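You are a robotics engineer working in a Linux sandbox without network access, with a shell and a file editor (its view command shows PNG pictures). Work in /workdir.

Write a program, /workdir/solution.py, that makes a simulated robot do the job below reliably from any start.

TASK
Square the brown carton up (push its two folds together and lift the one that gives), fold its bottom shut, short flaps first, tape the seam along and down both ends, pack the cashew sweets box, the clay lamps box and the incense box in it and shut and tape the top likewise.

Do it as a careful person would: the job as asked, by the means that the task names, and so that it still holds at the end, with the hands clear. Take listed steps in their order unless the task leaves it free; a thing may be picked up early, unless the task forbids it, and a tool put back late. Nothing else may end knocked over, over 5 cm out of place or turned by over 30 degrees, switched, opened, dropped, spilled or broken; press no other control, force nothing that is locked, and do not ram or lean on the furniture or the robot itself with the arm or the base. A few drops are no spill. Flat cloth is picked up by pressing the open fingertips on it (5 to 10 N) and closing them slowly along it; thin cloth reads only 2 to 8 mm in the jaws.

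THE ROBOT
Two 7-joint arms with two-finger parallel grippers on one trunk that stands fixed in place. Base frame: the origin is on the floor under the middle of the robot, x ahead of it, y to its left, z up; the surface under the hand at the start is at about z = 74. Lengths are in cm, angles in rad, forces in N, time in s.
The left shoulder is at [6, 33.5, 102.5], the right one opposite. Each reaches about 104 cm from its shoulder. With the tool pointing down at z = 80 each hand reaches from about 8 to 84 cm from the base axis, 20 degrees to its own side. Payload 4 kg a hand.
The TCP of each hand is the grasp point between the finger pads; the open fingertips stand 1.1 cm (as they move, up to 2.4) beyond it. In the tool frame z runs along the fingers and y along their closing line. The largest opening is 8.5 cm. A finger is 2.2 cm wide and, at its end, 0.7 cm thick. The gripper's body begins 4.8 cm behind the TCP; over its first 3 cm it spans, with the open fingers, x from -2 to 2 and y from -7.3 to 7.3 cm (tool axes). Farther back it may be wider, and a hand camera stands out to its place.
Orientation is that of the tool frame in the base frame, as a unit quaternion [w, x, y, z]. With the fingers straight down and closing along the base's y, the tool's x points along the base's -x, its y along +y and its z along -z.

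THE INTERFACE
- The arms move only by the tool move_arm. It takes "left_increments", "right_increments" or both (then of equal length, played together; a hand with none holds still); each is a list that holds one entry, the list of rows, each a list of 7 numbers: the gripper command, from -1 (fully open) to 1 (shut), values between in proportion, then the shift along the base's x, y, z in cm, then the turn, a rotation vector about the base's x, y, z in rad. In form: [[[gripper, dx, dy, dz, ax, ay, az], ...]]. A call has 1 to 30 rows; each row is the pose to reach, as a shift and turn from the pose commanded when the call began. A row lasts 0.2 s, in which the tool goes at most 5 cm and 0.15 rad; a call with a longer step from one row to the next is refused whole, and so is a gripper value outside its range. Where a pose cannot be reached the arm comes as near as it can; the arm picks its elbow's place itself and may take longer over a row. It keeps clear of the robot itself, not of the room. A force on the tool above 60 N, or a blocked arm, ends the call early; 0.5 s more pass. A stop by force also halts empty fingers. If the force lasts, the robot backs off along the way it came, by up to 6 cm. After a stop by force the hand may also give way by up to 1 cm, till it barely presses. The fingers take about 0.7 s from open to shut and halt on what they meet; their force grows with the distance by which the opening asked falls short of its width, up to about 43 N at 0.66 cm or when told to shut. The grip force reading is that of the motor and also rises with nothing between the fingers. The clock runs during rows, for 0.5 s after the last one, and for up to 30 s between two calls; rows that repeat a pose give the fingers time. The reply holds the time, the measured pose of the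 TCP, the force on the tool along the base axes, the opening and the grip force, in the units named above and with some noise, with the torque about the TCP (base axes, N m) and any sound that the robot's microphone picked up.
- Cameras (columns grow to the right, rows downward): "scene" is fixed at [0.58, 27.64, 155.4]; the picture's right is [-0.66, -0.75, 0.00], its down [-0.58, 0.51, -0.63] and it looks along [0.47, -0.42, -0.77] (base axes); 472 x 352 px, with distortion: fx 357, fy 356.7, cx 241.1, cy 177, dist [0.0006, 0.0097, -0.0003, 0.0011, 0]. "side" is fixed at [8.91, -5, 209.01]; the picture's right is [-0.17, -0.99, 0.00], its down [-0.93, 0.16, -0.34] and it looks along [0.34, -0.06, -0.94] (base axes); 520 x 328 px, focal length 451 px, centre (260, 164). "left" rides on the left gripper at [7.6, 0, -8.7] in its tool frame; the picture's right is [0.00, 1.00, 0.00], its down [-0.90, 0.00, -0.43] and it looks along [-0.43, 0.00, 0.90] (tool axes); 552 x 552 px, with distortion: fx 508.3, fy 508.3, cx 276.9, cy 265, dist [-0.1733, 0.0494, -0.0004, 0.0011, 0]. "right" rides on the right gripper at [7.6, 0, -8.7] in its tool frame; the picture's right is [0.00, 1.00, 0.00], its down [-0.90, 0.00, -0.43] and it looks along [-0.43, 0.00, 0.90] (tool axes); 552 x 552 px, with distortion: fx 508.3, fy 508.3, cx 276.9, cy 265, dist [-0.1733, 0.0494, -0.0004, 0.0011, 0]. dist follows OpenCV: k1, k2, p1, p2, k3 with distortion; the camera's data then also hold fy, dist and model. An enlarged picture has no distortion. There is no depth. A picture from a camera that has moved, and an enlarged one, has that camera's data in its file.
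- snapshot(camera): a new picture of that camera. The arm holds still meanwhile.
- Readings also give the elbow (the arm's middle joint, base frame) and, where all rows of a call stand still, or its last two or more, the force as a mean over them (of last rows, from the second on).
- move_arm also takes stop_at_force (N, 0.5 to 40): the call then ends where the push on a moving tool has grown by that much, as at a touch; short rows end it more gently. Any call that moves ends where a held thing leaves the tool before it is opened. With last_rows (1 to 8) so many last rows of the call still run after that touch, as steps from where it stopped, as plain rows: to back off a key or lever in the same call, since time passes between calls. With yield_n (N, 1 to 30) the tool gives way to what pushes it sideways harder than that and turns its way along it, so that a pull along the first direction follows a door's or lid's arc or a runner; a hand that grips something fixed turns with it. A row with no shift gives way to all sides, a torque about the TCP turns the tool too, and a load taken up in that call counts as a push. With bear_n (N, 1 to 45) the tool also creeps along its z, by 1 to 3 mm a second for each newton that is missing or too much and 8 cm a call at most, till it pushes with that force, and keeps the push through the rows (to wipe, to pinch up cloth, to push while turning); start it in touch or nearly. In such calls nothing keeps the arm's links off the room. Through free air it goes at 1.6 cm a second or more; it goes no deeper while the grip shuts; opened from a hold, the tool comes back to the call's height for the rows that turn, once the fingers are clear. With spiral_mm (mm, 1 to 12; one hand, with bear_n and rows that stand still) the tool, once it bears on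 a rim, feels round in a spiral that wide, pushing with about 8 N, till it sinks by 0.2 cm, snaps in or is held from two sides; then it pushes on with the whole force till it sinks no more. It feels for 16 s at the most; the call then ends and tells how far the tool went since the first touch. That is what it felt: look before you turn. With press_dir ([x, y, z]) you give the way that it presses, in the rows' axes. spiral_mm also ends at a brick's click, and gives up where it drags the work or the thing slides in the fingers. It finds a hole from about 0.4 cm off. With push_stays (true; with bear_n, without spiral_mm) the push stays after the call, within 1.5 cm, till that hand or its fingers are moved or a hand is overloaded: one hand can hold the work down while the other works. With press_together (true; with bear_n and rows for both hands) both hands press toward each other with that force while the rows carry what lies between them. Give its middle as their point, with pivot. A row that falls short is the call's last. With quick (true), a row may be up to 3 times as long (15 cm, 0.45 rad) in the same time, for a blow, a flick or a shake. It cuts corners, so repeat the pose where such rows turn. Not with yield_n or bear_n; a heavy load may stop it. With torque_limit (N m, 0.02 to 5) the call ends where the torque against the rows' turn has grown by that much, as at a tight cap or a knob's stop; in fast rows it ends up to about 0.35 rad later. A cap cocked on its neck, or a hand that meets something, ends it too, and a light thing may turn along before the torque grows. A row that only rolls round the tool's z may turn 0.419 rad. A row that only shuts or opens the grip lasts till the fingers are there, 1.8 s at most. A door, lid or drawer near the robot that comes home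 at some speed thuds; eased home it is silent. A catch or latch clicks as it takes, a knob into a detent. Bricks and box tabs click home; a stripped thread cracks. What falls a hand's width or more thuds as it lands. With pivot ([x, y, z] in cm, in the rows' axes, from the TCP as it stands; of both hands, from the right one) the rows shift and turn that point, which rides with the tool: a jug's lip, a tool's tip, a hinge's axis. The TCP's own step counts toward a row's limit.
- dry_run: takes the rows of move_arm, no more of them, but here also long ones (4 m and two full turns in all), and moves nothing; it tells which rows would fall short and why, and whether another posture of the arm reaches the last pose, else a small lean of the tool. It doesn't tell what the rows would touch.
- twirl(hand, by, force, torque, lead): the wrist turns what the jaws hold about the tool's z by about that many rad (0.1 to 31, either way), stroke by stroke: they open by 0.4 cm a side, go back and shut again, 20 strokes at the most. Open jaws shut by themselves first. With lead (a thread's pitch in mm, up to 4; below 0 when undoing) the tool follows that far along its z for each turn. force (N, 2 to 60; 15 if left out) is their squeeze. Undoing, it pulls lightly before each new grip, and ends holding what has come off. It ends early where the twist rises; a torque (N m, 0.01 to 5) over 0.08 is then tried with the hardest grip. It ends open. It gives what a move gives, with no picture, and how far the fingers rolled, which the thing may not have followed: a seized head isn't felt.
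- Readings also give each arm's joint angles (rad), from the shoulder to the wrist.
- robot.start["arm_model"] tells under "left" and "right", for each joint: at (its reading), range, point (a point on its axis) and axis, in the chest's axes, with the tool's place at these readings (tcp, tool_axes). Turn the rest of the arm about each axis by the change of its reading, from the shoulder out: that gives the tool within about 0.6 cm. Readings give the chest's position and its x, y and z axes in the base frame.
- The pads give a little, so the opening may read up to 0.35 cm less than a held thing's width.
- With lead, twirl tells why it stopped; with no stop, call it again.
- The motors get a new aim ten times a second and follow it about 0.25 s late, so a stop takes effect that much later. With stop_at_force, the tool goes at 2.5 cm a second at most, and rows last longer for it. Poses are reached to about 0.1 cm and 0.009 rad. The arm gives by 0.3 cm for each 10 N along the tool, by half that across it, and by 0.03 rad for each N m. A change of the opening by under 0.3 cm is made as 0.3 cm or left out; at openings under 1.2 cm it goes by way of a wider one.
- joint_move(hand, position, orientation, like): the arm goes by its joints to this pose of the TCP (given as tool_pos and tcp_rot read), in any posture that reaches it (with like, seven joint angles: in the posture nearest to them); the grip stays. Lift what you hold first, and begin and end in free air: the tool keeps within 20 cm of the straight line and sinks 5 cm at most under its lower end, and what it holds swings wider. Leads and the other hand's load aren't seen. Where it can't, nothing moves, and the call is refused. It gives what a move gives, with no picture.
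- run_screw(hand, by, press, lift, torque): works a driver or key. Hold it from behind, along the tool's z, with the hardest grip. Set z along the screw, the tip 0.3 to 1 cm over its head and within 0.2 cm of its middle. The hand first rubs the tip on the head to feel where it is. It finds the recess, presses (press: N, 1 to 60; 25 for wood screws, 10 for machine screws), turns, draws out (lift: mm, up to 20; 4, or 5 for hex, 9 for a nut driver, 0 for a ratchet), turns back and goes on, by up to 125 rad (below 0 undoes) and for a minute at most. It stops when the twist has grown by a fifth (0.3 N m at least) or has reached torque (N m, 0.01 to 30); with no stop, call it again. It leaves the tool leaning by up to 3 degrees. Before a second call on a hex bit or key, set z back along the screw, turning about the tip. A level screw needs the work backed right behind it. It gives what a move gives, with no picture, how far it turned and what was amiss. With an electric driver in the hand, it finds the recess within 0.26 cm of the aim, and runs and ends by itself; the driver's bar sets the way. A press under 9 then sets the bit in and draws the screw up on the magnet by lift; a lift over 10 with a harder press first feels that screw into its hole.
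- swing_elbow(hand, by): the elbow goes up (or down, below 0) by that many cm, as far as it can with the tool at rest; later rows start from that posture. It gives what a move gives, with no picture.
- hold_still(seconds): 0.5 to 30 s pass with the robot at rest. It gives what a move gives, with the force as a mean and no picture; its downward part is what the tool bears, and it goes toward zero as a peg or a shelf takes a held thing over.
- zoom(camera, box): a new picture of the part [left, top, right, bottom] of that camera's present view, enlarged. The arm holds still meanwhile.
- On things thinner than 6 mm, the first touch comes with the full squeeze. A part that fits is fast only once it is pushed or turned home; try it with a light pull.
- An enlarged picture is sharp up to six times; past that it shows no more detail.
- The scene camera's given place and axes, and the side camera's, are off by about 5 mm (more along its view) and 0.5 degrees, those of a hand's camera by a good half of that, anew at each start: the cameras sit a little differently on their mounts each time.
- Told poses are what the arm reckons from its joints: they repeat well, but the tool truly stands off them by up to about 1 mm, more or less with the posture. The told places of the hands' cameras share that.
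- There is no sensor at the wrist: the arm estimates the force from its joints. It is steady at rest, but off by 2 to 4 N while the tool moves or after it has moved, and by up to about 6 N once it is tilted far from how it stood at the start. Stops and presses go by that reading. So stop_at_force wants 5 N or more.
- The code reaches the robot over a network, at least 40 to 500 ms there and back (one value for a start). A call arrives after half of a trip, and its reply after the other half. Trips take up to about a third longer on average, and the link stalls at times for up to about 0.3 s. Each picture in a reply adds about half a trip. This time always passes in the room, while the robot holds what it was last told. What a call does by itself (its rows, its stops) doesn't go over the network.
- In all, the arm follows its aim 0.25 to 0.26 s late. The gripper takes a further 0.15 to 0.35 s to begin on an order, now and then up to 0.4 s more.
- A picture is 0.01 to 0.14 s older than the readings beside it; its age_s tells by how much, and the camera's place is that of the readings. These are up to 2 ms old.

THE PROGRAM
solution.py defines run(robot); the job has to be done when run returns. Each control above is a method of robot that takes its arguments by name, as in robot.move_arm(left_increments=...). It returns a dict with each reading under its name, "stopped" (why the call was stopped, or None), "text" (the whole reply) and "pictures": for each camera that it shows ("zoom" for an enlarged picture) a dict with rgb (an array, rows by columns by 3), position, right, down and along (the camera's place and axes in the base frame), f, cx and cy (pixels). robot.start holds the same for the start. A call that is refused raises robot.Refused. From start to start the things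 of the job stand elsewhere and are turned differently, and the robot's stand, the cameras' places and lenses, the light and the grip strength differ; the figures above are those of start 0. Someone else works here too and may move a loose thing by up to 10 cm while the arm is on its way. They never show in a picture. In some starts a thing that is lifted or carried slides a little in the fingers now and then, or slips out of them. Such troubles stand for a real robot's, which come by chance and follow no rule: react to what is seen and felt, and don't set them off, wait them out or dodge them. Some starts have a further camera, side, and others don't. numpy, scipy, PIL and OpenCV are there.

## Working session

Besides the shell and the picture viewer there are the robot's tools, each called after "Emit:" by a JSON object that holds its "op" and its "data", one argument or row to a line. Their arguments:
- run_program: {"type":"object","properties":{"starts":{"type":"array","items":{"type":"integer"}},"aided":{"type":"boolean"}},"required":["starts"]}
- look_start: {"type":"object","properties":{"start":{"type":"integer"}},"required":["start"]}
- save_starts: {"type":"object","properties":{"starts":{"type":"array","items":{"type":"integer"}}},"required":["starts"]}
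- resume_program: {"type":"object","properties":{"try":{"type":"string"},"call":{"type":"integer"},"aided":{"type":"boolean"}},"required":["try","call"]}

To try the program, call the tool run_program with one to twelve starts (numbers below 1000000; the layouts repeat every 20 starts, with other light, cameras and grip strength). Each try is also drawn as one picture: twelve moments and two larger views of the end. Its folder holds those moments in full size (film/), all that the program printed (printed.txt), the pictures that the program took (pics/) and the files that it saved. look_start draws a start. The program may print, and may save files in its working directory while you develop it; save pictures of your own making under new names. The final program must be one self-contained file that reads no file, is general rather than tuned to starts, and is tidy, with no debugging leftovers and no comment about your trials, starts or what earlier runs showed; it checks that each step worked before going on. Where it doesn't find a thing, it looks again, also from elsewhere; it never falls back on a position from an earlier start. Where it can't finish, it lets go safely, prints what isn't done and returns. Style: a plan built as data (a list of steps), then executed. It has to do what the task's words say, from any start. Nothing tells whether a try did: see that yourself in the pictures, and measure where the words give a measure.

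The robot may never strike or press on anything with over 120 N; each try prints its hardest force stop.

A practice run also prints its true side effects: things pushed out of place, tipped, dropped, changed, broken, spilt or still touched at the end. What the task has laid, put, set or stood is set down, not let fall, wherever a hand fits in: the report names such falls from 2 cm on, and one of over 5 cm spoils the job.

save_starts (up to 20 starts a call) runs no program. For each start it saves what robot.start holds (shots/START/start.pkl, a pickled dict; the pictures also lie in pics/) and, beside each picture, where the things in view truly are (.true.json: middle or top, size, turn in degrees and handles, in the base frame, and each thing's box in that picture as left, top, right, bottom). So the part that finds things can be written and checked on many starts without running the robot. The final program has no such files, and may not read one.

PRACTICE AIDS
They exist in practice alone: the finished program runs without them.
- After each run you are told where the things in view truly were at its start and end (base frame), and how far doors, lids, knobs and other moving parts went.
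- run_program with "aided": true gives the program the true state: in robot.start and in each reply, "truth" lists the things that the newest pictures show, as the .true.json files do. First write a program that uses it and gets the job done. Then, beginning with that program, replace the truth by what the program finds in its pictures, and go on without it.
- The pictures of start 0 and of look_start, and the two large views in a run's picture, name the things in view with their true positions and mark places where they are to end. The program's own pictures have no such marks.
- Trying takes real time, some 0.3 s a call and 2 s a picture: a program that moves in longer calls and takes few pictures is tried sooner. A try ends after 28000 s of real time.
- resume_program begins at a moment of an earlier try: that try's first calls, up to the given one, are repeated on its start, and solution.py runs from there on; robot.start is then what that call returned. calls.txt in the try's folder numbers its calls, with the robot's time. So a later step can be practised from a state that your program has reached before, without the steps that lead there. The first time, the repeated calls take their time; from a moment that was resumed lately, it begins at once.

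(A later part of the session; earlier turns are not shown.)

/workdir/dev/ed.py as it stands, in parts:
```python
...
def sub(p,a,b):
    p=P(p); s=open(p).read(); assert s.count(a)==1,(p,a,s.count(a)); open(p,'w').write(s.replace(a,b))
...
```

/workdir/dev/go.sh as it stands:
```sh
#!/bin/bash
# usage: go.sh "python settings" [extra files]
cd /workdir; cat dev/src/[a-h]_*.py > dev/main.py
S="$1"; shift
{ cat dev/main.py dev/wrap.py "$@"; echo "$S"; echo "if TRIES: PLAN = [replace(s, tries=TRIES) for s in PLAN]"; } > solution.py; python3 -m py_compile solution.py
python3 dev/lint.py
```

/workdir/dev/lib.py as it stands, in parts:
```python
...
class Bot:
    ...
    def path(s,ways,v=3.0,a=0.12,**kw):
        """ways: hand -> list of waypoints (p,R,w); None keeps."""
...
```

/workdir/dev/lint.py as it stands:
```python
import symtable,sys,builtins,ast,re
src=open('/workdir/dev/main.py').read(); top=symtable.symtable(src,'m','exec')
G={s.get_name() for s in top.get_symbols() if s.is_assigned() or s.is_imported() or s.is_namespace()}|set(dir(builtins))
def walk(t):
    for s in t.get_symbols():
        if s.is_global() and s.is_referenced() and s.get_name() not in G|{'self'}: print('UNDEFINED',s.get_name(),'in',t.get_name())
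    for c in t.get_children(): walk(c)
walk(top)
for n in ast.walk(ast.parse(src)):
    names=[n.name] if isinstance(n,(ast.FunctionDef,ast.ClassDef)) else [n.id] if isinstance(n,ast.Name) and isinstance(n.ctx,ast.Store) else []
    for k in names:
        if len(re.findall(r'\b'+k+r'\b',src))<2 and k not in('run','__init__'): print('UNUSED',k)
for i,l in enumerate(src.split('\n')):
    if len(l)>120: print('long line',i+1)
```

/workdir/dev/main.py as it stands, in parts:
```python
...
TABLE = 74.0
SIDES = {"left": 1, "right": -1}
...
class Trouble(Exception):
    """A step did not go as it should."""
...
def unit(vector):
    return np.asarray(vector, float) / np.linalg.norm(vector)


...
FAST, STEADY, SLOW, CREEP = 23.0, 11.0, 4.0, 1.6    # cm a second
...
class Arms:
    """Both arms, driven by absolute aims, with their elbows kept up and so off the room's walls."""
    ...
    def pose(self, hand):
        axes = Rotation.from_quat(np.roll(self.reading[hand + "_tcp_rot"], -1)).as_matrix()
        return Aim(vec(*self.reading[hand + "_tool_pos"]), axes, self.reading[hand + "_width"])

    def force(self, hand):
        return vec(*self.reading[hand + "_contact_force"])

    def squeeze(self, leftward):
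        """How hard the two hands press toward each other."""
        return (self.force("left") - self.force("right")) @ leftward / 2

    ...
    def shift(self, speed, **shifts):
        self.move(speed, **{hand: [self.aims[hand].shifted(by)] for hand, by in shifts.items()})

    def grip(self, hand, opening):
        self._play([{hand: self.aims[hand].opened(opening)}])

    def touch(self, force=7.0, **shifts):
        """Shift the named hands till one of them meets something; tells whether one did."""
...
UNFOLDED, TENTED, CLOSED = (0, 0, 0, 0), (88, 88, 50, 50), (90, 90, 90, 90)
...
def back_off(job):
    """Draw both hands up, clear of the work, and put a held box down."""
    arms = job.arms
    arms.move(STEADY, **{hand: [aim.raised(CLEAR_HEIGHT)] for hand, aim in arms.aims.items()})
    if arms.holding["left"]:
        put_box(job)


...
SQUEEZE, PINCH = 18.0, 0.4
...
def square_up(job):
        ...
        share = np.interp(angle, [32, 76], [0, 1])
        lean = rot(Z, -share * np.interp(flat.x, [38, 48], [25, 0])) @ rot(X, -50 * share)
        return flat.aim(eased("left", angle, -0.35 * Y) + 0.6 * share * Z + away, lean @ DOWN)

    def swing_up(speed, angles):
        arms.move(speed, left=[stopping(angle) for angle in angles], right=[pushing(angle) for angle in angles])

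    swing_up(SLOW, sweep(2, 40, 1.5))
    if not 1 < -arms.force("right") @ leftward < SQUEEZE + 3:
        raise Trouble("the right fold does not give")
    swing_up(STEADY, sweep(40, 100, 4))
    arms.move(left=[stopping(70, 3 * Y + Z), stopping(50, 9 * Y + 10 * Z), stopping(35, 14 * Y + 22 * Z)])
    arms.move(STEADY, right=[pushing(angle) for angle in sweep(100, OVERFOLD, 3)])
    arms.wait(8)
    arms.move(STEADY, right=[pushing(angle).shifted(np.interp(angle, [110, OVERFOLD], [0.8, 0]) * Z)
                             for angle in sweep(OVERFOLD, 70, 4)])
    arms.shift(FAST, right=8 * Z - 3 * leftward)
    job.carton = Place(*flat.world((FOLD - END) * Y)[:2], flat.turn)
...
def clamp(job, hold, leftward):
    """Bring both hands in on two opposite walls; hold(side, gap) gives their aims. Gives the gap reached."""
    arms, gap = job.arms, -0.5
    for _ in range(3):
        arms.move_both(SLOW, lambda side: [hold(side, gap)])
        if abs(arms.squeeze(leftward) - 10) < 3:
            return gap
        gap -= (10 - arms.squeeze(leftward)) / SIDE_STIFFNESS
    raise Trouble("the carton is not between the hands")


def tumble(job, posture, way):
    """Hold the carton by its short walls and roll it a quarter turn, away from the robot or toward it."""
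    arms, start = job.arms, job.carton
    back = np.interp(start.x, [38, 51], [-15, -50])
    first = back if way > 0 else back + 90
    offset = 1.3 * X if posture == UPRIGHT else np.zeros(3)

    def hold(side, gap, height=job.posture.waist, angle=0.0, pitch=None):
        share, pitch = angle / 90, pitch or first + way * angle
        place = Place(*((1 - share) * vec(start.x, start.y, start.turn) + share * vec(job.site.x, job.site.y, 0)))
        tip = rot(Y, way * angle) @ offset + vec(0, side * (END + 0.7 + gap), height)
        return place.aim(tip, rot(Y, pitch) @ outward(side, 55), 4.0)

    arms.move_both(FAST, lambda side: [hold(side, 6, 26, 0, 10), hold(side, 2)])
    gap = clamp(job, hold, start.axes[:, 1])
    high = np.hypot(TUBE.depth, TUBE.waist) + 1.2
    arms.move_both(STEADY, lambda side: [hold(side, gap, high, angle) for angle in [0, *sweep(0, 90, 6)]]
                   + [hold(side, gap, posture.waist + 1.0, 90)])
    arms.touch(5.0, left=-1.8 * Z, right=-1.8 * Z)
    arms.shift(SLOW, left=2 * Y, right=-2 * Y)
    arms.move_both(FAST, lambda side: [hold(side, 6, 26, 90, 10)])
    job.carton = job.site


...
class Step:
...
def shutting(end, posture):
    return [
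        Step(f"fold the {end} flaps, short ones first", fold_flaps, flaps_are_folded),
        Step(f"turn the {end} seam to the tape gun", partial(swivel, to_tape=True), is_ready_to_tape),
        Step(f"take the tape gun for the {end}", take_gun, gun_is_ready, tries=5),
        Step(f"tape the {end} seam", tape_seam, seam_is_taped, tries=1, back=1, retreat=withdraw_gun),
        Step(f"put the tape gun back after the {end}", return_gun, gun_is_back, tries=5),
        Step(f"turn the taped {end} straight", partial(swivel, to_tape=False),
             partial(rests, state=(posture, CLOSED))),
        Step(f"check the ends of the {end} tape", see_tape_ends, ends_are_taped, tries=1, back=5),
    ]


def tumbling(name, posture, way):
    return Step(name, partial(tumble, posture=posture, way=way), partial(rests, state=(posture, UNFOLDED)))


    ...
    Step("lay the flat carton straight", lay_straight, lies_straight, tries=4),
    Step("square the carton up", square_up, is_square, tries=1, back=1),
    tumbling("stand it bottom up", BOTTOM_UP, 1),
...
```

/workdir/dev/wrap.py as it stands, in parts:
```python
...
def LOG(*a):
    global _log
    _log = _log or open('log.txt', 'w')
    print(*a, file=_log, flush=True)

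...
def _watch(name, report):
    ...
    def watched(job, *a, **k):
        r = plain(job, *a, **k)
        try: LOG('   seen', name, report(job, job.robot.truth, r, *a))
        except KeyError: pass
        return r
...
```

```bash
cd /workdir && cat dev/src/e_boxes.py
```

```text
# ---------------------------------------------------------------- the boxes

EASY_REACH = 33.5, 66.0
GRIP_BEHIND = 2.1     # a box is held so far behind its middle that hand and camera fit between the flaps
LAST_SLOT = 4.6       # so far from the carton's middle the open hand still fits between the short flaps
LEANS = (0, 15, -15, 30, -30, 45)
HAND_OUTLINE = np.array([(10.3, 2.2, 0), (10.3, -2.2, 0), (-4.5, 0, 0), *block((-2, 2), (-7.1, 7.1), [0])])
CARRY_HEIGHT, OVER_FLAPS = 4.6, UPRIGHT.top + FLAP + 2.5
FLOOR, CEILING = 2 * CARD, UPRIGHT.top - 2.5 * CARD
LEAST_FEATURES = 20


def strain(aim):
    """By how much the left wrist is too near its shoulder or too far from it; below zero when it is neither."""
    distance = np.linalg.norm(to_wrist("left", aim))
    return max(EASY_REACH[0] - distance, distance - EASY_REACH[1])


def box_hold(size, lean=0.0):
    """The left hand in a box's frame, with its fingers open round it."""
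    _, width, height = size
    axes, tip = rot(Y, -lean) @ DOWN, vec(-GRIP_BEHIND, 0, max(1.0, height - 2.3))
    return Aim(tip - finger_length(width + 1.8) * axes[:, 2], axes, width + 1.8)


def box_grip(box, lean=0.0):
    return box.place.holding(box_hold(box.size, lean))


def box_look(box, lean):
    """The aim, a little above the grip, from which the left hand's camera sees all of a box."""
    grip = box_grip(box, lean).opened(OPEN)
    return grip.shifted(grip.axes @ vec(6, 0, -14))


def is_handy(job, name, box):
    """Whether a box is clear of the work and of the other boxes, and within easy reach."""
    (near, right), (far, _) = box.corners().min(0), box.corners().max(0)
    in_the_way = right < job.site.y + 27 and near < job.site.x + 17 and far > job.site.x - 17
    crowded = any(box.nears(other, 3.0) for key, other in job.boxes.items() if key != name)
    return strain(box_grip(box)) < 0 and right > job.site.y + 19 and not in_the_way and not crowded


def free_places(job, name):
    """The places where a box would be handy, with room to spare; the nearest comes first."""
    box = job.boxes[name]
    roomy = (box.size[0] + 2.5, box.size[1] + 2.5, box.size[2])
    places = [Place(*values) for values in product(np.arange(job.near_edge, 70, 1.5),
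                                                   np.arange(job.site.y + 20, job.left_edge, 1.5), (0, -90))]
    for place in sorted(places, key=box.place.distance):
        corners = Box(place, roomy).corners()
        on_table = corners[:, 0].min() > job.near_edge and corners[:, 1].max() < job.left_edge - 1
        if on_table and strain(box_grip(Box(place, roomy))) < -2 and is_handy(job, name, Box(place, roomy)):
            yield place


def free_place(job, name):
    return next(free_places(job, name), None)


def easiest_lean(aim_for, box):
    return min(LEANS, key=lambda lean: max(2, strain(aim_for(box, lean))))


def hand_room(job, name):
    """Whether the open fingers fit between a box and its neighbours, and the hand beside the upright carton."""
    box = job.boxes[name]
    fingers, hand = (Box(Place(*box.place.world(ahead * X)[:2], box.place.turn), (length, width, 0))
                     for ahead, length, width in ((-GRIP_BEHIND, 2.2, box.size[1] + 4.4), (2.5, 19, 16)))
    if job.posture and hand.nears(Box(job.carton, (2 * FLANK, 2 * END, 0)), 1.0):
        return False
    return not any(fingers.nears(other, 0.3) for key, other in job.boxes.items() if key != name)


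def drag_clear(job, name):
    """Draw a box to a free place under the fingertips, with the hand leaning away from the carton."""
    arms, start, goal = job.arms, replace(job.boxes[name].place, turn=0), free_place(job, name)
    if not goal:
        raise Trouble(f"there is no free place for the {name}")
    ahead, left, _ = job.carton.local(start.origin)
    axes = rot(Z, -45 * np.sign(ahead) if job.posture and left < END + 1 else 0) @ outward(1, 28)
    arms.move(left=[start.aim(height * Z, axes) for height in (28, 9)])
    if arms.touch(6.0, left=-7.8 * Z):
        arms.shift(SLOW, left=-0.2 * Z)
        arms.shift(STEADY / 2, left=goal.origin - start.origin)
    arms.shift(FAST, left=20 * Z)


def look_closely(job, name):
    """Bring the left hand above a box and see just where it lies, with room to grip it."""
    arms = job.arms
    for _ in range(5):
        box = job.boxes[name]
        if not hand_room(job, name):
            drag_clear(job, name)
            job.see_boxes(job.boxes)
            continue
        aim = box_look(box, easiest_lean(box_look, box))
        arms.move(left=[aim.shifted(np.clip(arms.aims["left"].at[2] - aim.at[2], 0, 12) * Z), aim])
        if not job.find_box(name, [job.view("left")]):
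            job.see_boxes(job.boxes)
        elif job.boxes[name].place.distance(box.place) < 2 and abs(job.boxes[name].place.turn - box.place.turn) < 20:
            return job.boxes[name]
    raise Trouble(f"the {name} is not where it was seen")


def take_box(job, name):
    box = look_closely(job, name)
    return grip_box(job, name, box, box_hold(box.size, easiest_lean(box_grip, box)))


def inner_hold(job, name):
    """A hold on a box in the carton for which the hand fits between the walls, if there is one."""
    box = job.packed[name]
    for further_back in np.arange(0, 1.8, 0.2):
        hold = box_hold(box.size).shifted(-further_back * X)
        outline = job.carton.local(box.place.world(hold.at + HAND_OUTLINE))
        if (abs(outline[:, :2]) < (FLANK - CARD / 2, END - CARD / 2)).all():
            return hold
    return None


def retake_box(job, name):
    """Grip a box that has fallen into the carton, perhaps onto another; if that fails, it stays as it lies."""
    box = job.packed[name]
    under = [other.size[2] for key, other in job.packed.items() if key != name and box.nears(other, -1.5)]
    job.settled.add(name)
    marks = grip_box(job, name, box, inner_hold(job, name), OVER_FLAPS, FLOOR + max(under, default=0))
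    job.settled.remove(name)
    job.boxes[name] = job.packed.pop(name)
    return marks


def grip_box(job, name, box, hold, drop=3.5, level=0.0):
    """Come down on a box and grip it; gives the features of the print on its top, with their places in its frame."""
    arms, grip, hold = job.arms, box.place.holding(hold).shifted(level * Z), hold.opened(box.size[1] - 0.5)
    arms.move(left=[grip.shifted((drop + 2.5) * Z), grip.shifted(drop * Z)])
    if arms.touch(left=-drop * Z) and arms.aims["left"].at[2] > grip.at[2] + 0.8:
        raise Trouble(f"the fingers met something above the {name}")
    view = job.view("left")
    if name not in job.packed:
        values, match = best_fit([view], name, standing([box_block(box.size)]), [astuple(box.place)], (0.5, 0.5, 3))
        if match < 0.4 or Place(*values).distance(box.place) > 1.0:
            raise Trouble(f"the {name} is not between the fingers")
    arms.grip("left", hold.opening)
    if arms.pose("left").opening < hold.opening + 0.08:
        arms.grip("left", grip.opening)
        raise Trouble(f"the fingers missed the {name}")
    arms.holding["left"], job.holds["left"] = name, hold
    pixels, looks = view.features()
    points = box.place.local(view.on_level(pixels, level + box.size[2])) - level * Z
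    on_top = (abs(points[:, :2]) < np.divide(box.size[:2], 2) - 0.3).all(1)
    return points[on_top], looks[on_top]


def see_held_box(job, points, looks):
    """Measure by the features of its print how a box has slid in the fingers; a blank face tells nothing."""
    pose, hold, view = job.arms.pose("left"), job.holds["left"], job.view("left")
    pixels, seen = view.features()
    if min(len(looks), len(seen)) < LEAST_FEATURES:
        return
    old, new = np.transpose([(pair.queryIdx, pair.trainIdx)
                             for pair in cv2.BFMatcher(crossCheck=True).match(looks, seen)])

    def misses(slide):
        return (view.pixels(pose.carried(points[old], hold.slid(*slide))) - pixels[new]).ravel()

    slide = np.zeros(5)
    for slack in (30, 8, 2):
        slide = least_squares(misses, slide, loss="cauchy", f_scale=slack).x
    if (abs(misses(slide)).reshape(-1, 2) < 3).all(1).sum() > LEAST_FEATURES:
        job.holds["left"] = hold.slid(*slide * (1, 0, 1, 1, 0))


def set_down(job, hand, drop, opening):
    """Lower what a hand holds till it stands, and let go of it."""
    arms = job.arms
    arms.touch(6.0, **{hand: -drop * Z})
    arms.holding[hand] = None
    arms.grip(hand, opening)


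def put_box(job, place=None):
    """Carry the held box level to a free place on the table, or else to where it lay, and leave it there."""
    arms, name = job.arms, job.arms.holding["left"]
    place = place or free_place(job, name) or job.boxes[name].place
    here, there = arms.aims["left"], place.holding(job.holds["left"])
    level = max(here.at[2], there.at[2] + CARRY_HEIGHT)
    arms.move(STEADY, left=[aim.shifted((level - aim.at[2]) * Z) for aim in (here, there)] + [there.shifted(3 * Z)])
    set_down(job, "left", 3.4, there.opening + 2.3)
    job.boxes[name] = replace(job.boxes[name], place=place)
    arms.shift(FAST, left=8 * Z)


def back_off(job):
    """Draw both hands up, clear of the work, and put a held box down."""
    arms = job.arms
    arms.move(STEADY, **{hand: [aim.raised(CLEAR_HEIGHT)] for hand, aim in arms.aims.items()})
    if arms.holding["left"]:
        put_box(job)


def park_right_hand(job):
    job.arms.travel(right=overlook(job.site, -1, 34))


def clearing_move(job, names):
    """A box and its new place: one of these boxes, or else another whose move makes room for one of them."""
    for name in sorted(names, key=lambda name: (hand_room(job, name), job.boxes[name].place.y), reverse=True):
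        for place in free_places(job, name):
            return name, place
    trial = copy(job)
    for other, box in job.boxes.items():
        for place in list(free_places(job, other))[::-3]:
            trial.boxes = {**job.boxes, other: replace(box, place=place)}
            if free_place(trial, names[0]):
                return other, place
    raise Trouble(f"there is no free place for the {names[0]}")


def clear_site(job):
    """Move the boxes that are in the way, or hard to get at, to free places on the left."""
    park_right_hand(job)
    for _ in BOXES:
        names = [name for name, box in job.boxes.items() if not is_handy(job, name, box)]
        if names:
            name, place = clearing_move(job, names)
            take_box(job, name)
            put_box(job, place)


def site_is_clear(job):
    job.see_boxes(BOXES)
    return all(is_handy(job, name, box) for name, box in job.boxes.items())


def berth(job, name, slot):
    """The place across the carton's floor nearest a slot, or else one on a packed box, and the most height there."""
    def across(y):
        return Place(*job.carton.world(np.clip(y, -LAST_SLOT, LAST_SLOT) * Y)[:2], job.carton.turn)

    length, width, height = job.boxes[name].size
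    for y in sorted(np.linspace(-LAST_SLOT, LAST_SLOT, 47), key=lambda y: abs(y - slot)):
        if not any(Box(across(y), (length, width, 0)).nears(other, 1.6) for other in job.packed.values()):
            return across(y), FLOOR + 1.6
    middles = [job.carton.local(other.place.origin)[1] for other in job.packed.values()]
    return across(min(middles, key=abs)), CEILING - height


def pack(job, name, slot):
    """Set a box down in the carton, if there is room so far left of its middle."""
    arms = job.arms
    park_right_hand(job)
    marks = retake_box(job, name) if name in job.packed else take_box(job, name)
    if abs(lean_of(job.holds["left"])) > 1:
        put_box(job)
        marks = take_box(job, name)
    (goal, highest), hold = berth(job, name, slot), job.holds["left"]
    there, play = goal.holding(hold), FLANK - 0.6 - job.boxes[name].size[0] / 2
    arms.move(STEADY, left=[aim.shifted(OVER_FLAPS * Z) for aim in (arms.aims["left"], there)])
    see_held_box(job, *marks)
    along, _, sag = job.holds["left"].at - hold.at
    if abs(along) > play or abs(lean_of(job.holds["left"])) > 12:
        raise Trouble(f"the {name} has slid in the fingers")
    arms.touch(6.0, left=-OVER_FLAPS * Z)
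    if arms.aims["left"].at[2] > there.at[2] + sag + highest:
        raise Trouble(f"the {name} does not go down into the carton")
    job.settled.add(name)
    arms.holding["left"] = None
    arms.grip("left", hold.opening + 1.4)
    arms.shift(STEADY, left=OVER_FLAPS * Z)


def lean_of(hold):
    return np.degrees(np.arcsin(hold.axes[0, 2]))


def see_contents(job):
    views = job.views_from(left=above(job.carton, 50))
    if not job.find_carton(views, [(UPRIGHT, UNFOLDED)]):
        job.see_carton()
        views = job.views_from(left=above(job.carton, 50))
    for name, box in {**job.boxes, **job.packed}.items():
        for x, y, turn in list(views[0].blobs(name, FLOOR + box.size[2], 10, 1.5))[:1]:
            if (abs(job.carton.local(Place(x, y).origin)[:2]) < (FLANK - 1, END - 1)).all():
                job.packed[name] = replace(box, place=Place(x, y, wrapped(turn, 180)))
                job.boxes.pop(name, None)


def is_packed(job, name):
    """Whether a box lies in the carton, and has been set down there if the hand can get at it."""
    see_contents(job)
    if name not in job.packed:
        job.see_boxes(job.boxes)
    return name in job.packed and (name in job.settled or not inner_hold(job, name))


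def stroke_aside(job, name):
    """Where along the carton a push begins and ends that makes room beside a box; None if there is no more to gain."""
    right, *_, left = sorted(job.carton.local(job.packed[name].footprint())[:, 1])
    return (left + 2.1, left - right + 1.6 - END) if left < -0.6 and right > 1.6 - END else None


def slide_aside(job, name):
    """Push a packed box to the right end of the carton, where the open hand would not fit."""
    arms, stroke = job.arms, stroke_aside(job, name)
    if stroke:
        start, end = (job.carton.aim(vec(0, y, FLOOR + 1.4), outward(1, 0), 4.0) for y in stroke)
        arms.move(left=[start.shifted(21 * Z)] * 3)
        arms.move(STEADY, left=[start.shifted(5 * Z)])
        if arms.touch(8.0, left=-5 * Z):
            raise Trouble(f"the fingers do not go down beside the {name}")
        arms.move(SLOW, left=[end, end.shifted(unit(start.at - end.at))])
        arms.shift(STEADY, left=21 * Z)


def is_aside(job, name):
    see_contents(job)
    return not stroke_aside(job, name)
```

```bash
cd /workdir && ls runs | wc -l; f=$(ls -t runs/*/log.txt | xargs grep -l "== 3 square" | head -1); echo $f; grep -A32 "== 3 square" $f | cut -c1-200; ls runs/*/log.txt | xargs grep -l "== 3 square" | wc -l
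```

```text
162
runs/066_start101/log.txt
== 3 square the carton up
54 86s square_up:1216 L(42.6,3.4,78.2)F(-0,-0,1)w0.0 R(44.0,-41.0,78.1)F(0,-1,-1)w0.0 | lw=2 C(42.9,-10.2,74.2)-88,0
55 88s square_up:1218 L(42.6,3.4,76.4)F(-1,-0,2)w0.0 | lw=2 C(42.9,-10.2,74.2)-88,0 ! stopped in row 6 (left hand): TOUCH
56 90s square_up:1218 R(44.0,-41.0,76.4)F(0,1,2)w0.0 | lw=2 C(42.9,-10.2,74.2)-88,0 ! stopped in row 6 (right hand): TOUCH
57 91s square_up:1220 L(42.6,3.4,76.4)F(-1,0,5)w0.0 R(44.0,-40.0,76.7)F(1,0,1)w0.0 | lw=2 C(42.9,-9.8,74.2)-88,0
58 92s square_up:1225 L(42.7,3.8,76.4)F(-1,6,7)w0.0 R(43.9,-39.4,76.7)F(3,-12,1)w0.0 | lw=2 C(42.9,-9.3,74.2)-89,0
59 93s square_up:1225 L(42.7,4.0,76.4)F(-1,8,7)w0.0 R(44.0,-39.2,76.7)F(2,-15,2)w0.0 | lw=2 C(42.9,-9.1,74.2)-89,0
60 99s swing_up:1247 L(42.8,4.2,76.6)F(-0,2,2)w0.0 R(43.9,-35.4,86.8)F(2,-4,1)w0.0 | lw=39.9 C(43.0,-9.0,74.2)-89,0
61 100s swing_up:1247 L(42.9,4.9,76.4)F(1,2,-1)w0.0 R(43.7,-31.6,90.2)F(-1,-5,4)w0.0 | lw=56.2 C(42.9,-8.9,74.3)-89,0
62 103s raise_elbow:543 L(42.8,4.9,76.3)F(1,2,-1)w0.0 | lw=56.1 C(42.9,-8.9,74.2)-89,0 e(34,27,133)
63 105s swing_up:1247 L(43.1,5.4,76.2)F(-1,2,-2)w0.0 R(43.4,-18.9,92.8)F(0,1,8)w0.0 | lw=104.3 C(42.9,-9.2,74.7)-89,2
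64 107s raise_elbow:543 L(43.0,5.5,76.1)F(-1,3,-1)w0.0 R(43.4,-18.8,92.8)F(0,1,8)w0.0 | lw=103.4 C(42.9,-9.2,74.4)-88,1 e(41,33,126)
65 109s square_up:1253 L(42.3,17.7,98.4)F(-0,-1,0)w0.0 R(43.4,-18.8,92.8)F(0,-0,8)w0.0 | lw=102.3 C(42.9,-9.2,74.2)-88,0
66 112s square_up:1254 R(43.1,-11.0,88.5)F(-0,-1,-0)w0.0 | lw=134.6 C(42.7,-9.6,74.2)-89,0
67 120s wait:540  | lw=134.5 C(42.7,-9.5,74.2)-89,0
68 124s square_up:1256 R(43.6,-27.6,92.7)F(-1,2,0)w0.0 | lw=90.8 C(42.7,-9.5,74.2)-89,0
69 125s square_up:1258 R(43.6,-30.7,100.7)F(0,0,0)w0.0 | lw=90.8 C(42.7,-9.5,74.2)-89,0
70 127s travel:562 L(49.9,4.9,118.3)F(0,-0,1)w8.5 R(49.9,-26.0,118.2)F(1,0,1)w8.5 | lw=90.8 C(42.7,-9.5,74.2)-89,0
71 pic left
72 pic right
      fit carton (42.9,-9.4,1.2,0.7,0.6,0.4,0.2,-0.5) 0.88
   seen find_carton True (42.9,-9.4,1.2) skew 0.7 folds (1,0,0,-1)
   done 3 at call 72
== 4 stand it bottom up
73 131s tumble:1291 L(42.2,8.9,90.9)F(-0,1,1)w4.0 R(43.0,-27.8,90.8)F(1,-3,2)w4.0 | lw=90.8 C(42.7,-9.5,74.2)-89,0 ?rq(-1.0,0.7,-0.6,2.0,-0.7,0.9,-0.5)e(22,-56,134)
74 132s tumble:1291 L(41.9,7.2,84.0)F(0,1,2)w4.0 R(42.6,-26.1,84.0)F(1,-1,0)w4.0 | lw=90.8 C(42.7,-9.5,74.2)-89,0 ?lq(0.4,0.9,0.5,2.5,-1.9,1.4,0.6)e(37,22,129) ?rq(-1.1,1.0,-0.8,2.2,-0.7,0.5,-0.0)e(21
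75 134s raise_elbow:543 L(42.0,7.2,84.0)F(-0,1,-0)w4.0 | lw=90.8 C(42.7,-9.5,74.2)-89,0 e(37,29,131) ?rq(-1.1,1.0,-0.8,2.2,-0.7,0.5,-0.0)e(21,-66,124)
76 135s clamp:1271 L(42.1,5.3,83.9)F(1,12,3)w4.1 R(42.7,-24.2,83.9)F(2,-10,3)w4.1 | lw=89.8 C(42.9,-9.4,74.2)-89,0 ?rq(-1.1,1.1,-0.8,2.2,-0.8,0.4,-0.0)e(22,-66,123)
77 140s tumble:1294 L(44.4,4.7,89.0)F(-2,12,-1)w4.1 R(44.4,-24.8,89.0)F(4,-13,0)w4.1 | lw=89 C(34.7,-9.9,88.5)-90,90
78 141s tumble:1296 L(44.5,4.8,88.0)F(-2,4,-0)w4.0 R(44.4,-24.8,88.1)F(2,-4,-1)w4.0 | lw=89.1 C(34.7,-9.8,87.6)-90,90 ! stopped in row 4 (right hand): TOUCH
79 142s tumble:1297 L(44.4,6.8,88.1)F(-2,1,-0)w4.0 R(44.4,-26.9,88.2)F(3,-2,3)w4.0 | lw=89.1 C(34.7,-9.8,87.6)-90,90 ?rq(-0.5,1.1,-0.3,1.3,-0.5,1.7,-1.8)e(39,-52,120)
80 144s tumble:1298 L(43.3,10.7,101.3)F(-2,0,-0)w4.0 R(43.4,-30.8,101.3)F(1,-2,1)w4.0 | lw=89.1 C(34.7,-9.8,87.6)-90,90
81 148s travel:562 L(49.9,5.5,118.3)F(-0,0,1)w8.5 R(49.9,-25.4,118.3)F(2,-1,-1)w8.5 | lw=89.1 C(34.7,-9.8,87.6)-90,90
54
```

```bash
cd /workdir && python3 - <<'E'
import re,glob,collections
import numpy as np
at40=[];nsq=[];ncl=[];npd=[]
for f in sorted(glob.glob('runs/*/log.txt')):
    L=open(f).read().split('\n')
    for l in L:
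        m=re.search(r'swing_up.*L\(.*?\)F\((.*?)\).*R\(.*?,(8[67]\.\d)\)F\((.*?)\).*lw=([\d.]+)',l)
        if m and 36<float(m[4])<44:
            at40.append((float(m[1].split(',')[1]),-float(m[3].split(',')[1])))
    # runs of consecutive calls at the same place
    prev=None;n=0
    for l in L+['0 0s end:0']:
        m=re.match(r'\d+ \d+s (\w+):(\d+)',l)
        if not m or m[1]=='raise_elbow': continue
        k=(m[1],m[2])
        if k==prev: n+=1
        else:
            if prev and prev[0]=='clamp': ncl.append(n)
            if prev and prev[0]=='press_down': npd.append(n)
            if prev and prev[0]=='square_up': nsq.append(n)
            prev,n=k,1
a=np.array(at40)
print('right at 40', sorted(collections.Counter(a[:,1]).items()))
print('left at 40', sorted(collections.Counter(a[:,0]).items()))
print('clamp',collections.Counter(ncl),'press',collections.Counter(npd),'square',collections.Counter(nsq))
E
cat runs/06[45]_*/printed.txt runs/077_*/printed.txt | sed 's/.*: //' | sort | uniq -c | sort -rn | cut -c1-120
```

```text
right at 40 [(np.float64(2.0), 3), (np.float64(3.0), 7), (np.float64(4.0), 23), (np.float64(5.0), 10), (np.float64(6.0), 6), (np.float64(7.0), 2)]
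left at 40 [(np.float64(0.0), 1), (np.float64(1.0), 3), (np.float64(2.0), 11), (np.float64(3.0), 16), (np.float64(4.0), 13), (np.float64(5.0), 5), (np.float64(6.0), 2)]
clamp Counter({1: 240, 2: 46, 4: 1}) press Counter({1: 379, 2: 105, 3: 27}) square Counter({1: 322, 2: 74, 3: 26, 4: 2})
     34 The carton is packed and taped.
      8 the flat carton is not to be seen
      6 the tape gun slipped out of the fingers
      5 the cashew sweets box slipped out of the fingers
      3 the fingers met something above the clay lamps box
      3 the fingers met something above the cashew sweets box
      2 the incense box slipped out of the fingers
      1 the tape gun has turned in the fingers
      1 the right fold does not give
      1 the incense box is not between the fingers
      1 the fingers met something above the incense box
      1 the cashew sweets box is not between the fingers
      1 the carton does not rest as it should
      1 tape the bottom seam; put the tape gun back after the bottom; turn the taped bottom straight; check the ends of 
      1 lay the flat carton straight; square the carton up; stand it bottom up; fold the bottom flaps, short ones first;
      1 it has not worked, so it is done again
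```

```bash
cd /workdir && cat dev/ed.py && python3 - <<'E'
import sys; sys.path.insert(0,'dev')
from ed import *
sub('f','''    if not 1 < -arms.force("right") @ leftward < SQUEEZE + 3:
''','''    if -arms.force("right") @ leftward > SQUEEZE + 3:
''')
sub('f','''    arms, gap = job.arms, -0.5
    for _ in range(3):''','''    arms, gap = job.arms, -0.5
    for _ in range(5):''')
sub('f','''def tumble(job, posture, way):''','''def let_go(job):
    """Set the carton down if the hands carry it, and part them before they are drawn up."""
    arms = job.arms
    left, right = (arms.pose(hand).tip for hand in SIDES)
    leftward, drop = unit((left - right) * (1, 1, 0)), min(left[2], right[2]) - TABLE - 4
    try:
        if drop > 0 and arms.squeeze(leftward) > 5:
            arms.touch(5.0, left=-drop * Z, right=-drop * Z)
        if arms.aims["right"].opening == PINCH:
            arms.grip("right", 4)
        arms.shift(SLOW, left=5 * leftward, right=-5 * leftward)
    finally:
        back_off(job)


def tumble(job, posture, way):''')
sub('h','''fold_flaps, flaps_are_folded),''','''fold_flaps, flaps_are_folded, retreat=let_go),''')
sub('h','''partial(swivel, to_tape=True), is_ready_to_tape),''','''partial(swivel, to_tape=True), is_ready_to_tape, retreat=let_go),''')
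sub('h','''             partial(rests, state=(posture, CLOSED))),''','''             partial(rests, state=(posture, CLOSED)), retreat=let_go),''')
sub('h','''    return Step(name, partial(tumble, posture=posture, way=way), partial(rests, state=(posture, UNFOLDED)))''',
'''    return Step(name, partial(tumble, posture=posture, way=way), partial(rests, state=(posture, UNFOLDED)),
                retreat=let_go)''')
sub('h','''square_up, is_square, tries=1, back=1),''','''square_up, is_square, tries=1, back=1, retreat=let_go),''')
E
cat > dev/x_faults.py <<'E'

# injected faults: each is raised once, after the named caller's n-th move
_done = Counter()
_pm = Arms.move
def _move(self, speed=FAST, **ways):
    f = sys._getframe(1); names = []
    while f: names.append(f.f_code.co_name); f = f.f_back
    for key, (who, test, part) in FAULTS.items():
        if who in names and 'let_go' not in names and not _done[key] and test(speed, ways, names):
            _done[key] += 1
            _pm(self, speed, **{h: w[:max(1, int(len(w) * part))] for h, w in ways.items()})
            LOG('   INJECTED', key)
            raise Trouble('injected ' + key)
    return _pm(self, speed, **ways)
Arms.move = _move
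ALL_FAULTS = dict(
    square=('swing_up', lambda s, w, n: s == SLOW, 1.0),
    tumble=('tumble', lambda s, w, n: s == STEADY, 0.3),
    fold=('fold_flaps', lambda s, w, n: 'press_down' in n, 1.0),
    swivel=('swivel', lambda s, w, n: s == STEADY, 0.5))
E
dev/go.sh "FAULTS=ALL_FAULTS; LAST=6" dev/x_faults.py
```

```text
D='/workdir/dev/src/'
import glob
def P(p): return glob.glob(D+p+'_*.py')[0] if len(p)==1 else p
def sub(p,a,b):
    p=P(p); s=open(p).read(); assert s.count(a)==1,(p,a,s.count(a)); open(p,'w').write(s.replace(a,b))
def between(p,a,b,new):
    p=P(p); s=open(p).read(); i=s.index(a); j=s.index(b,i) if b else len(s); open(p,'w').write(s[:i]+new+s[j:])
```

Emit:
{"op": "run_program", "data": {
  "starts": [124,101],
  "aided": true
}}

```text
start 124: the program ran to its end; ended at 303 s after 158 calls; force stops 0; side effects: none; picture: runs/079_start124/film.png
truly, at the start (base frame, cm): brown carton middle [46.4, -15.9, 74.2], turned -7.0 degrees; cashew sweets box middle [39.9, 23.5, 75.7], turned -108.0 degrees; brown carton inside top [45.8, -20.3, 82.8], turned -7.0 degrees; clay lamps box middle [51.5, 13.5, 75.9], turned 64.0 degrees; incense box middle [71.3, 14.9, 75.2], turned -1.0 degrees; brown carton left bottom flap middle [41.8, -24.4, 74.9], turned to 0.0 degrees (shut 90.0, open 0.0); brown carton front bottom flap middle [45.2, -25.2, 74.2], turned to 0.0 degrees (shut 90.0, open 0.0); brown carton left wall middle [42.9, -15.5, 74.9], turned to 2.0 degrees (shut 90.0, open 0.0); brown carton back bottom flap middle [62.1, -27.3, 75.2], turned to 0.0 degrees (shut 90.0, open 0.0); brown carton back wall middle [63.2, -18.0, 75.2], turned to 178.0 degrees (shut 90.0, open 0.0); brown carton right bottom flap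 middle [65.6, -27.3, 74.5], turned to -0.0 degrees (shut 90.0, open 0.0); brown carton left top flap middle [44.0, -6.5, 74.9], turned to 0.0 degrees (shut 90.0, open 0.0); brown carton front top flap middle [47.5, -6.6, 74.2], turned to 0.0 degrees (shut 90.0, open 0.0); brown carton back top flap middle [64.4, -8.6, 75.2], turned to 0.0 degrees (shut 90.0, open 0.0); red tape gun middle [53.9, -55.6, 76.9], turned 10.0 degrees; carton leaflet middle [86.8, -31.1, 87.3], turned -91.0 degrees
truly, at the end (base frame, cm): brown carton middle [42.2, -10.7, 87.6], turned -146.0 degrees; cashew sweets box middle [42.0, 26.4, 75.7], turned -90.0 degrees; brown carton inside top [47.1, -17.9, 92.1], turned -146.0 degrees; clay lamps box middle [52.5, 24.9, 75.9], turned -90.0 degrees; incense box middle [71.3, 14.9, 75.2], turned -1.0 degrees; brown carton back bottom flap middle [50.7, -22.9, 96.2], turned to 35.2 degrees (shut 90.0, open 0.0); brown carton front bottom flap middle [43.9, -13.2, 95.8], turned to 45.2 degrees (shut 90.0, open 0.0); brown carton left bottom flap middle [53.7, -13.4, 92.6], turned to 86.5 degrees (shut 90.0, open 0.0); brown carton right bottom flap middle [40.6, -22.2, 92.5], turned to 87.3 degrees (shut 90.0, open 0.0); brown carton back wall middle [52.1, -25.0, 87.6], turned to 89.6 degrees (shut 90.0, open 0.0); brown carton left wall middle [57.2, -11.0, 87.6], turned to 90.4 degrees (shut 90.0, open 0.0); brown carton right wall middle [37.0, -24.7, 87.6], turned to 90.4 degrees (shut 90.0, open 0.0); brown carton back top flap middle [52.0, -24.9, 78.3], turned to 0.6 degrees (shut 90.0, open 0.0); brown carton left top flap middle [57.2, -11.0, 78.7], turned to 0.2 degrees (shut 90.0, open 0.0); brown carton front top flap middle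 [42.2, -10.7, 78.3], turned to 0.2 degrees (shut 90.0, open 0.0); brown carton right top flap middle [37.0, -24.7, 78.7], turned to -0.0 degrees (shut 90.0, open 0.0)
truly, parts that move: brown carton left bottom flap turns from 90 (shut) to 0 (open) degrees: 0 at the start, 0 to 89.7 on the way, 86.5 at the end; brown carton front bottom flap turns from 90 (shut) to 0 (open) degrees: 0 at the start, 0 to 90 on the way, 45.2 at the end; brown carton left wall turns from 90 (shut) to 0 (open) degrees: 2 at the start, 2 to 134.8 on the way, 90.4 at the end; brown carton back bottom flap turns from 90 (shut) to 0 (open) degrees: 0 at the start, -1.4 to 66.2 on the way, 35.2 at the end; brown carton back wall turns from 90 (shut) to 0 (open) degrees: 178 at the start, 45.2 to 178 on the way, 89.6 at the end; brown carton right bottom flap turns from 90 (shut) to 0 (open) degrees: -0 at the start, -0.1 to 98.7 on the way, 87.3 at the end; brown carton left top flap turns from 90 (shut) to 0 (open) degrees: 0 at the start, 0 to 0.3 on the way, 0.2 at the end; brown carton front top flap turns from 90 (shut) to 0 (open) degrees: 0 at the start, 0 to 4.9 on the way, 0.2 at the end
square the carton up: injected square
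y", line 1752, in attempt
    return action(job), True
           ~~~~~~^^^^^
  File "solution.py", line 1263, in is_square
    job.see_carton((TUBE, UNFOLDED))
    ~~~~~~~~~~~~~~^^^^^^^^^^^^^^^^^^
  File "solution.py", line 759, in see_carton
    if self.find_carton(views, {*states, (self.posture, self.flaps)} - {(None, None)}):
       ~~~~~~~~~~~~~~~~^^^^^^^^^^^^^^^^^^^^^^^^^^^^^^^^^^^^^^^^^^^^^^^^^^^^^^^^^^^^^^^
  File "solution.py", line 1862, in watched
    try: LOG('   seen', name, report(job, job.robot.truth, r, *a))
                              ~~~~~~^^^^^^^^^^^^^^^^^^^^^^^^^^^^^
  File "solution.py", line 1879, in <lambda>
    _watch('find_carton', lambda j, T, r, *a: f'{r} {_p(j.carton)} skew {j.skew:.1f} folds {_i(j.folds)}')
                                                                        ^^^^^^^^^^^^
TypeError: unsupported format string passed to NoneType.__format__

SETBACK at step 3
stand it bottom up: injected tumble
fold the bottom flaps, short ones first: injected fold
turn the bottom seam to the tape gun: injected swivel
done to step 6, call 158, 302.8 s

start 101: the program ran to its end; ended at 278 s after 154 calls; force stops 0; side effects: none; picture: runs/079_start101/film.png
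truly, at the start (base frame, cm): brown carton middle [40.1, -16.2, 74.2], turned -65.0 degrees; cashew sweets box middle [32.2, 14.6, 75.7], turned -78.0 degrees; brown carton inside top [36.0, -18.1, 82.8], turned -65.0 degrees; clay lamps box middle [43.4, 11.9, 75.9], turned -61.0 degrees; incense box middle [56.7, 13.3, 75.2], turned -124.0 degrees; brown carton back top flap middle [55.7, -27.8, 75.2], turned to 0.0 degrees (shut 90.0, open 0.0); brown carton back wall middle [47.2, -31.7, 75.2], turned to 178.0 degrees (shut 90.0, open 0.0); carton leaflet middle [75.9, -23.0, 87.3], turned -78.0 degrees; brown carton back bottom flap middle [38.6, -35.6, 75.2], turned to 0.0 degrees (shut 90.0, open 0.0); brown carton front top flap middle [48.6, -12.3, 74.2], turned to 0.0 degrees (shut 90.0, open 0.0); brown carton left top flap middle [46.8, -9.3, 74.9], turned to 0.0 degrees (shut 90.0, open 0.0); brown carton left wall middle [38.6, -13.1, 74.9], turned to 2.0 degrees (shut 90.0, open 0.0); red tape gun middle [43.9, -55.6, 76.9], turned 10.0 degrees; brown carton front bottom flap middle [31.6, -20.2, 74.2], turned to 0.0 degrees (shut 90.0, open 0.0); brown carton left bottom flap middle [30.5, -16.8, 74.9], turned to 0.0 degrees (shut 90.0, open 0.0)
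truly, at the end (base frame, cm): brown carton middle [42.1, -10.8, 87.6], turned -146.0 degrees; cashew sweets box middle [42.6, 26.5, 75.7], turned 0.0 degrees; brown carton inside top [46.9, -18.0, 92.1], turned -146.0 degrees; clay lamps box middle [44.2, 37.0, 75.9], turned 0.0 degrees; incense box middle [63.6, 18.8, 75.2], turned 90.0 degrees; brown carton back bottom flap middle [50.5, -23.0, 96.2], turned to 36.2 degrees (shut 90.0, open 0.0); brown carton front bottom flap middle [43.8, -13.4, 95.7], turned to 46.9 degrees (shut 90.0, open 0.0); brown carton left bottom flap middle [53.5, -13.5, 92.6], turned to 86.6 degrees (shut 90.0, open 0.0); brown carton right bottom flap middle [40.5, -22.3, 92.5], turned to 87.5 degrees (shut 90.0, open 0.0); brown carton back wall middle [52.0, -25.1, 87.6], turned to 89.6 degrees (shut 90.0, open 0.0); brown carton left wall middle [57.1, -11.1, 87.6], turned to 90.4 degrees (shut 90.0, open 0.0); brown carton right wall middle [36.9, -24.8, 87.6], turned to 90.4 degrees (shut 90.0, open 0.0); brown carton back top flap middle [51.9, -25.0, 78.3], turned to 0.5 degrees (shut 90.0, open 0.0); brown carton left top flap middle [57.1, -11.1, 78.7], turned to 0.0 degrees (shut 90.0, open 0.0); brown carton front top flap middle [42.1, -10.8, 78.3], turned to 0.4 degrees (shut 90.0, open 0.0); brown carton right top flap middle [36.9, -24.8, 78.7], turned to 0.0 degrees (shut 90.0, open 0.0)
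truly, parts that move: brown carton back top flap turns from 90 (shut) to 0 (open) degrees: 0 at the start, -1 to 9.8 on the way, 0.5 at the end; brown carton back wall turns from 90 (shut) to 0 (open) degrees: 178 at the start, 45.4 to 178 on the way, 89.6 at the end; brown carton back bottom flap turns from 90 (shut) to 0 (open) degrees: 0 at the start, -1.5 to 68.4 on the way, 36.2 at the end; brown carton front top flap turns from 90 (shut) to 0 (open) degrees: 0 at the start, -0.3 to 4.2 on the way, 0.4 at the end; brown carton left top flap turns from 90 (shut) to 0 (open) degrees: 0 at the start, 0 to 0 on the way, 0 at the end; brown carton left wall turns from 90 (shut) to 0 (open) degrees: 2 at the start, 2 to 134.6 on the way, 90.4 at the end; brown carton front bottom flap turns from 90 (shut) to 0 (open) degrees: 0 at the start, -3.1 to 90 on the way, 46.9 at the end; brown carton left bottom flap turns from 90 (shut) to 0 (open) degrees: 0 at the start, 0 to 94.1 on the way, 86.6 at the end
square the carton up: injected square
y", line 1752, in attempt
    return action(job), True
           ~~~~~~^^^^^
  File "solution.py", line 1263, in is_square
    job.see_carton((TUBE, UNFOLDED))
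    ~~~~~~~~~~~~~~^^^^^^^^^^^^^^^^^^
  File "solution.py", line 759, in see_carton
    if self.find_carton(views, {*states, (self.posture, self.flaps)} - {(None, None)}):
       ~~~~~~~~~~~~~~~~^^^^^^^^^^^^^^^^^^^^^^^^^^^^^^^^^^^^^^^^^^^^^^^^^^^^^^^^^^^^^^^
  File "solution.py", line 1862, in watched
    try: LOG('   seen', name, report(job, job.robot.truth, r, *a))
                              ~~~~~~^^^^^^^^^^^^^^^^^^^^^^^^^^^^^
  File "solution.py", line 1879, in <lambda>
    _watch('find_carton', lambda j, T, r, *a: f'{r} {_p(j.carton)} skew {j.skew:.1f} folds {_i(j.folds)}')
                                                                        ^^^^^^^^^^^^
TypeError: unsupported format string passed to NoneType.__format__

SETBACK at step 3
stand it bottom up: injected tumble
fold the bottom flaps, short ones first: injected fold
turn the bottom seam to the tape gun: injected swivel
done to step 6, call 154, 277.4 s
```

```bash
cd /workdir && sed -i "s/except KeyError: pass/except (KeyError, TypeError): pass/" dev/wrap.py && python3 - <<'E'
import re,glob,collections
C=collections.Counter()
for f in sorted(glob.glob('runs/0[4-7]*/log.txt')):
    step=None
    for l in open(f):
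        m=re.match(r'== (\d+)',l)
        if m: step=int(m[1])
        m=re.search(r'find_carton True.*folds \((.*)\)',l)
        if m and step in (5,6,7,18,19,20):
            C[min(map(int,m[1].split(',')))]+=1
print(sorted(C.items()))
E
grep -A9 INJECTED runs/079_start124/log.txt | cut -c1-190
```

```text
[(35, 1), (36, 3), (38, 2), (46, 1), (47, 10), (48, 45), (49, 25), (50, 43), (51, 41), (52, 14), (53, 1), (79, 1)]
   INJECTED square
62 111s _move:1978 L(46.1,9.9,76.4)F(1,-0,-1)w0.0 R(46.6,-39.4,86.9)F(1,3,3)w0.0 | lw=3.8 C(46.3,-7.4,74.2)-90,0 ?rq(-0.9,0.7,-0.9,1.8,0.4,0.9,-0.1)e(22,-53,136)
63 115s _move:1978 L(46.0,9.9,103.9)F(-0,-0,-2)w0.0 R(46.6,-39.4,104.0)F(1,2,0)w0.0 | lw=3.8 C(46.3,-7.4,74.2)-90,0
64 117s _move:1978 L(50.6,-3.1,117.9)F(-0,-0,-0)w8.5 R(50.5,-33.7,117.9)F(0,2,2)w8.5 | lw=3.8 C(46.3,-7.4,74.2)-90,0
65 pic left
66 pic right
      fit carton (44.9,-11.6,0.5,-2.7,0.0,-2.4,0.0,-1.0) 0.35
== 2 lay the flat carton straight
67 pic left
68 pic right
--
   INJECTED tumble
105 197s let_go:1285 L(46.1,6.1,86.8)F(-1,-1,-3)w4.0 R(45.8,-23.5,86.8)F(1,1,-1)w4.0 | ftf=1.3 lw=88.7 C(44.3,-8.5,77.4)-91,14 ?rq(-0.8,0.8,-0.5,2.1,-0.9,0.8,-0.3)e(27,-54,132) ! stopped in 
106 200s _move:1978 L(46.1,11.1,86.8)F(-1,-2,-2)w4.0 R(45.7,-28.5,86.7)F(2,1,2)w4.0 | lw=88.5 C(44.7,-8.6,74.2)-92,0 ?rq(-0.8,0.8,-0.4,2.0,-0.8,0.9,-0.3)e(26,-56,132)
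107 202s _move:1978 L(46.1,11.1,104.0)F(-1,-1,-2)w4.0 R(45.7,-28.5,104.0)F(1,0,1)w4.0 | lw=88.5 C(44.7,-8.6,74.2)-92,0
108 205s _move:1978 L(50.5,7.3,117.9)F(-0,-0,-2)w8.5 R(50.5,-23.4,117.9)F(1,2,1)w8.5 | lw=88.5 C(44.7,-8.6,74.2)-92,0
109 pic left
110 pic right
      fit carton (45.9,-8.5,-0.5,2.3,-12.5,0.0,1.6,2.1) 0.31
      fit carton (44.7,-8.8,-1.6,-1.5,-0.1,-0.8,0.1,2.3) 0.68
   seen find_carton True (44.7,-8.8,-1.6) skew -1.5 folds (-0,-1,0,2)
--
   INJECTED fold
135 263s let_go:1287 L(43.7,-10.9,95.5)F(-3,-1,6)w0.0 R(49.2,-21.1,95.6)F(4,-1,12)w3.8 | bbf=49.2 fbf=90 ftf=1.6 lbf=89.7 lw=91.3 rbf=89.7 C(38.8,-8.6,87.6)-98,90 ?rq(-0.6,0.9,-0.2,2.1,-1.3,
136 266s _move:1978 L(40.8,-7.2,95.5)F(2,-4,6)w0.0 R(52.5,-24.9,95.1)F(-0,0,0)w4.0 | bbf=37.8 fbf=90 ftf=4 lbf=89.7 lw=87.7 rbf=89.7 C(37.1,-7.3,87.6)-95,90 ?rq(-0.6,0.9,-0.2,1.9,-1.3,1.4,0.
137 267s _move:1978 L(40.5,-7.0,104.0)F(-0,-0,-1)w0.0 R(52.4,-24.8,104.0)F(1,0,-1)w4.0 | bbf=37.4 fbf=50 lbf=88.8 lw=88 rbf=88.5 C(37.7,-7.1,87.6)-95,90
138 271s _move:1978 L(50.6,5.3,117.9)F(-1,-1,-1)w8.5 R(50.4,-25.2,117.9)F(-0,2,-0)w8.5 | bbf=37.4 fbf=50 lbf=88.8 lw=88 rbf=88.5 C(37.7,-7.1,87.6)-95,90
139 pic left
140 pic right
      fit carton (46.1,-8.1,-5.3,1.3,-0.0,-0.2,1.2,0.0) 0.62
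      fit carton (46.1,-8.1,-5.1,1.6,92.6,95.1,38.0,50.4) 0.96
   seen find_carton True (46.1,-8.1,-5.1) skew 1.6 folds (93,95,38,50)
--
   INJECTED swivel
144 280s let_go:1285 L(37.5,-7.2,90.2)F(-2,-0,-1)w6.0 R(55.5,-17.2,90.5)F(2,1,0)w6.0 | bbf=36.9 fbf=45.4 ftf=1.1 lbf=86.5 lw=90.3 rbf=87.3 C(38.9,-8.0,87.6)-119,90 ! stopped in row 3 (left h
145 282s _move:1978 L(33.1,-4.9,90.2)F(1,-2,-1)w6.0 R(60.0,-19.5,90.5)F(0,1,-1)w6.0 | bbf=36.9 fbf=45.4 ftf=1.1 lbf=86.5 lw=90.3 rbf=87.3 C(38.9,-8.0,87.6)-119,90
146 285s _move:1978 L(33.0,-5.0,103.8)F(-0,-0,-1)w6.0 R(60.0,-19.4,103.9)F(1,2,-1)w6.0 | bbf=36.9 fbf=45.4 ftf=1.1 lbf=86.5 lw=90.3 rbf=87.3 C(38.9,-8.0,87.6)-119,90
147 287s _move:1978 L(50.6,7.4,117.8)F(-0,-1,-1)w8.5 R(50.5,-23.4,117.9)F(1,3,1)w8.5 | bbf=36.9 fbf=45.4 ftf=1.1 lbf=86.5 lw=90.3 rbf=87.3 C(38.9,-8.0,87.6)-119,90
148 pic left
149 pic right
      fit carton (46.2,-12.2,-29.4,-1.5,83.4,83.5,36.4,46.6) 0.95
   seen find_carton True (46.2,-12.2,-29.4) skew -1.5 folds (83,84,36,47)
150 291s _move:1978 L(35.9,-5.7,90.4)F(0,-0,-1)w6.0 R(56.5,-18.8,90.3)F(2,1,-1)w6.0 | bbf=36.9 fbf=45.4 ftf=1.1 lbf=86.5 lw=90.3 rbf=87.3 C(38.9,-8.0,87.6)-119,90
```

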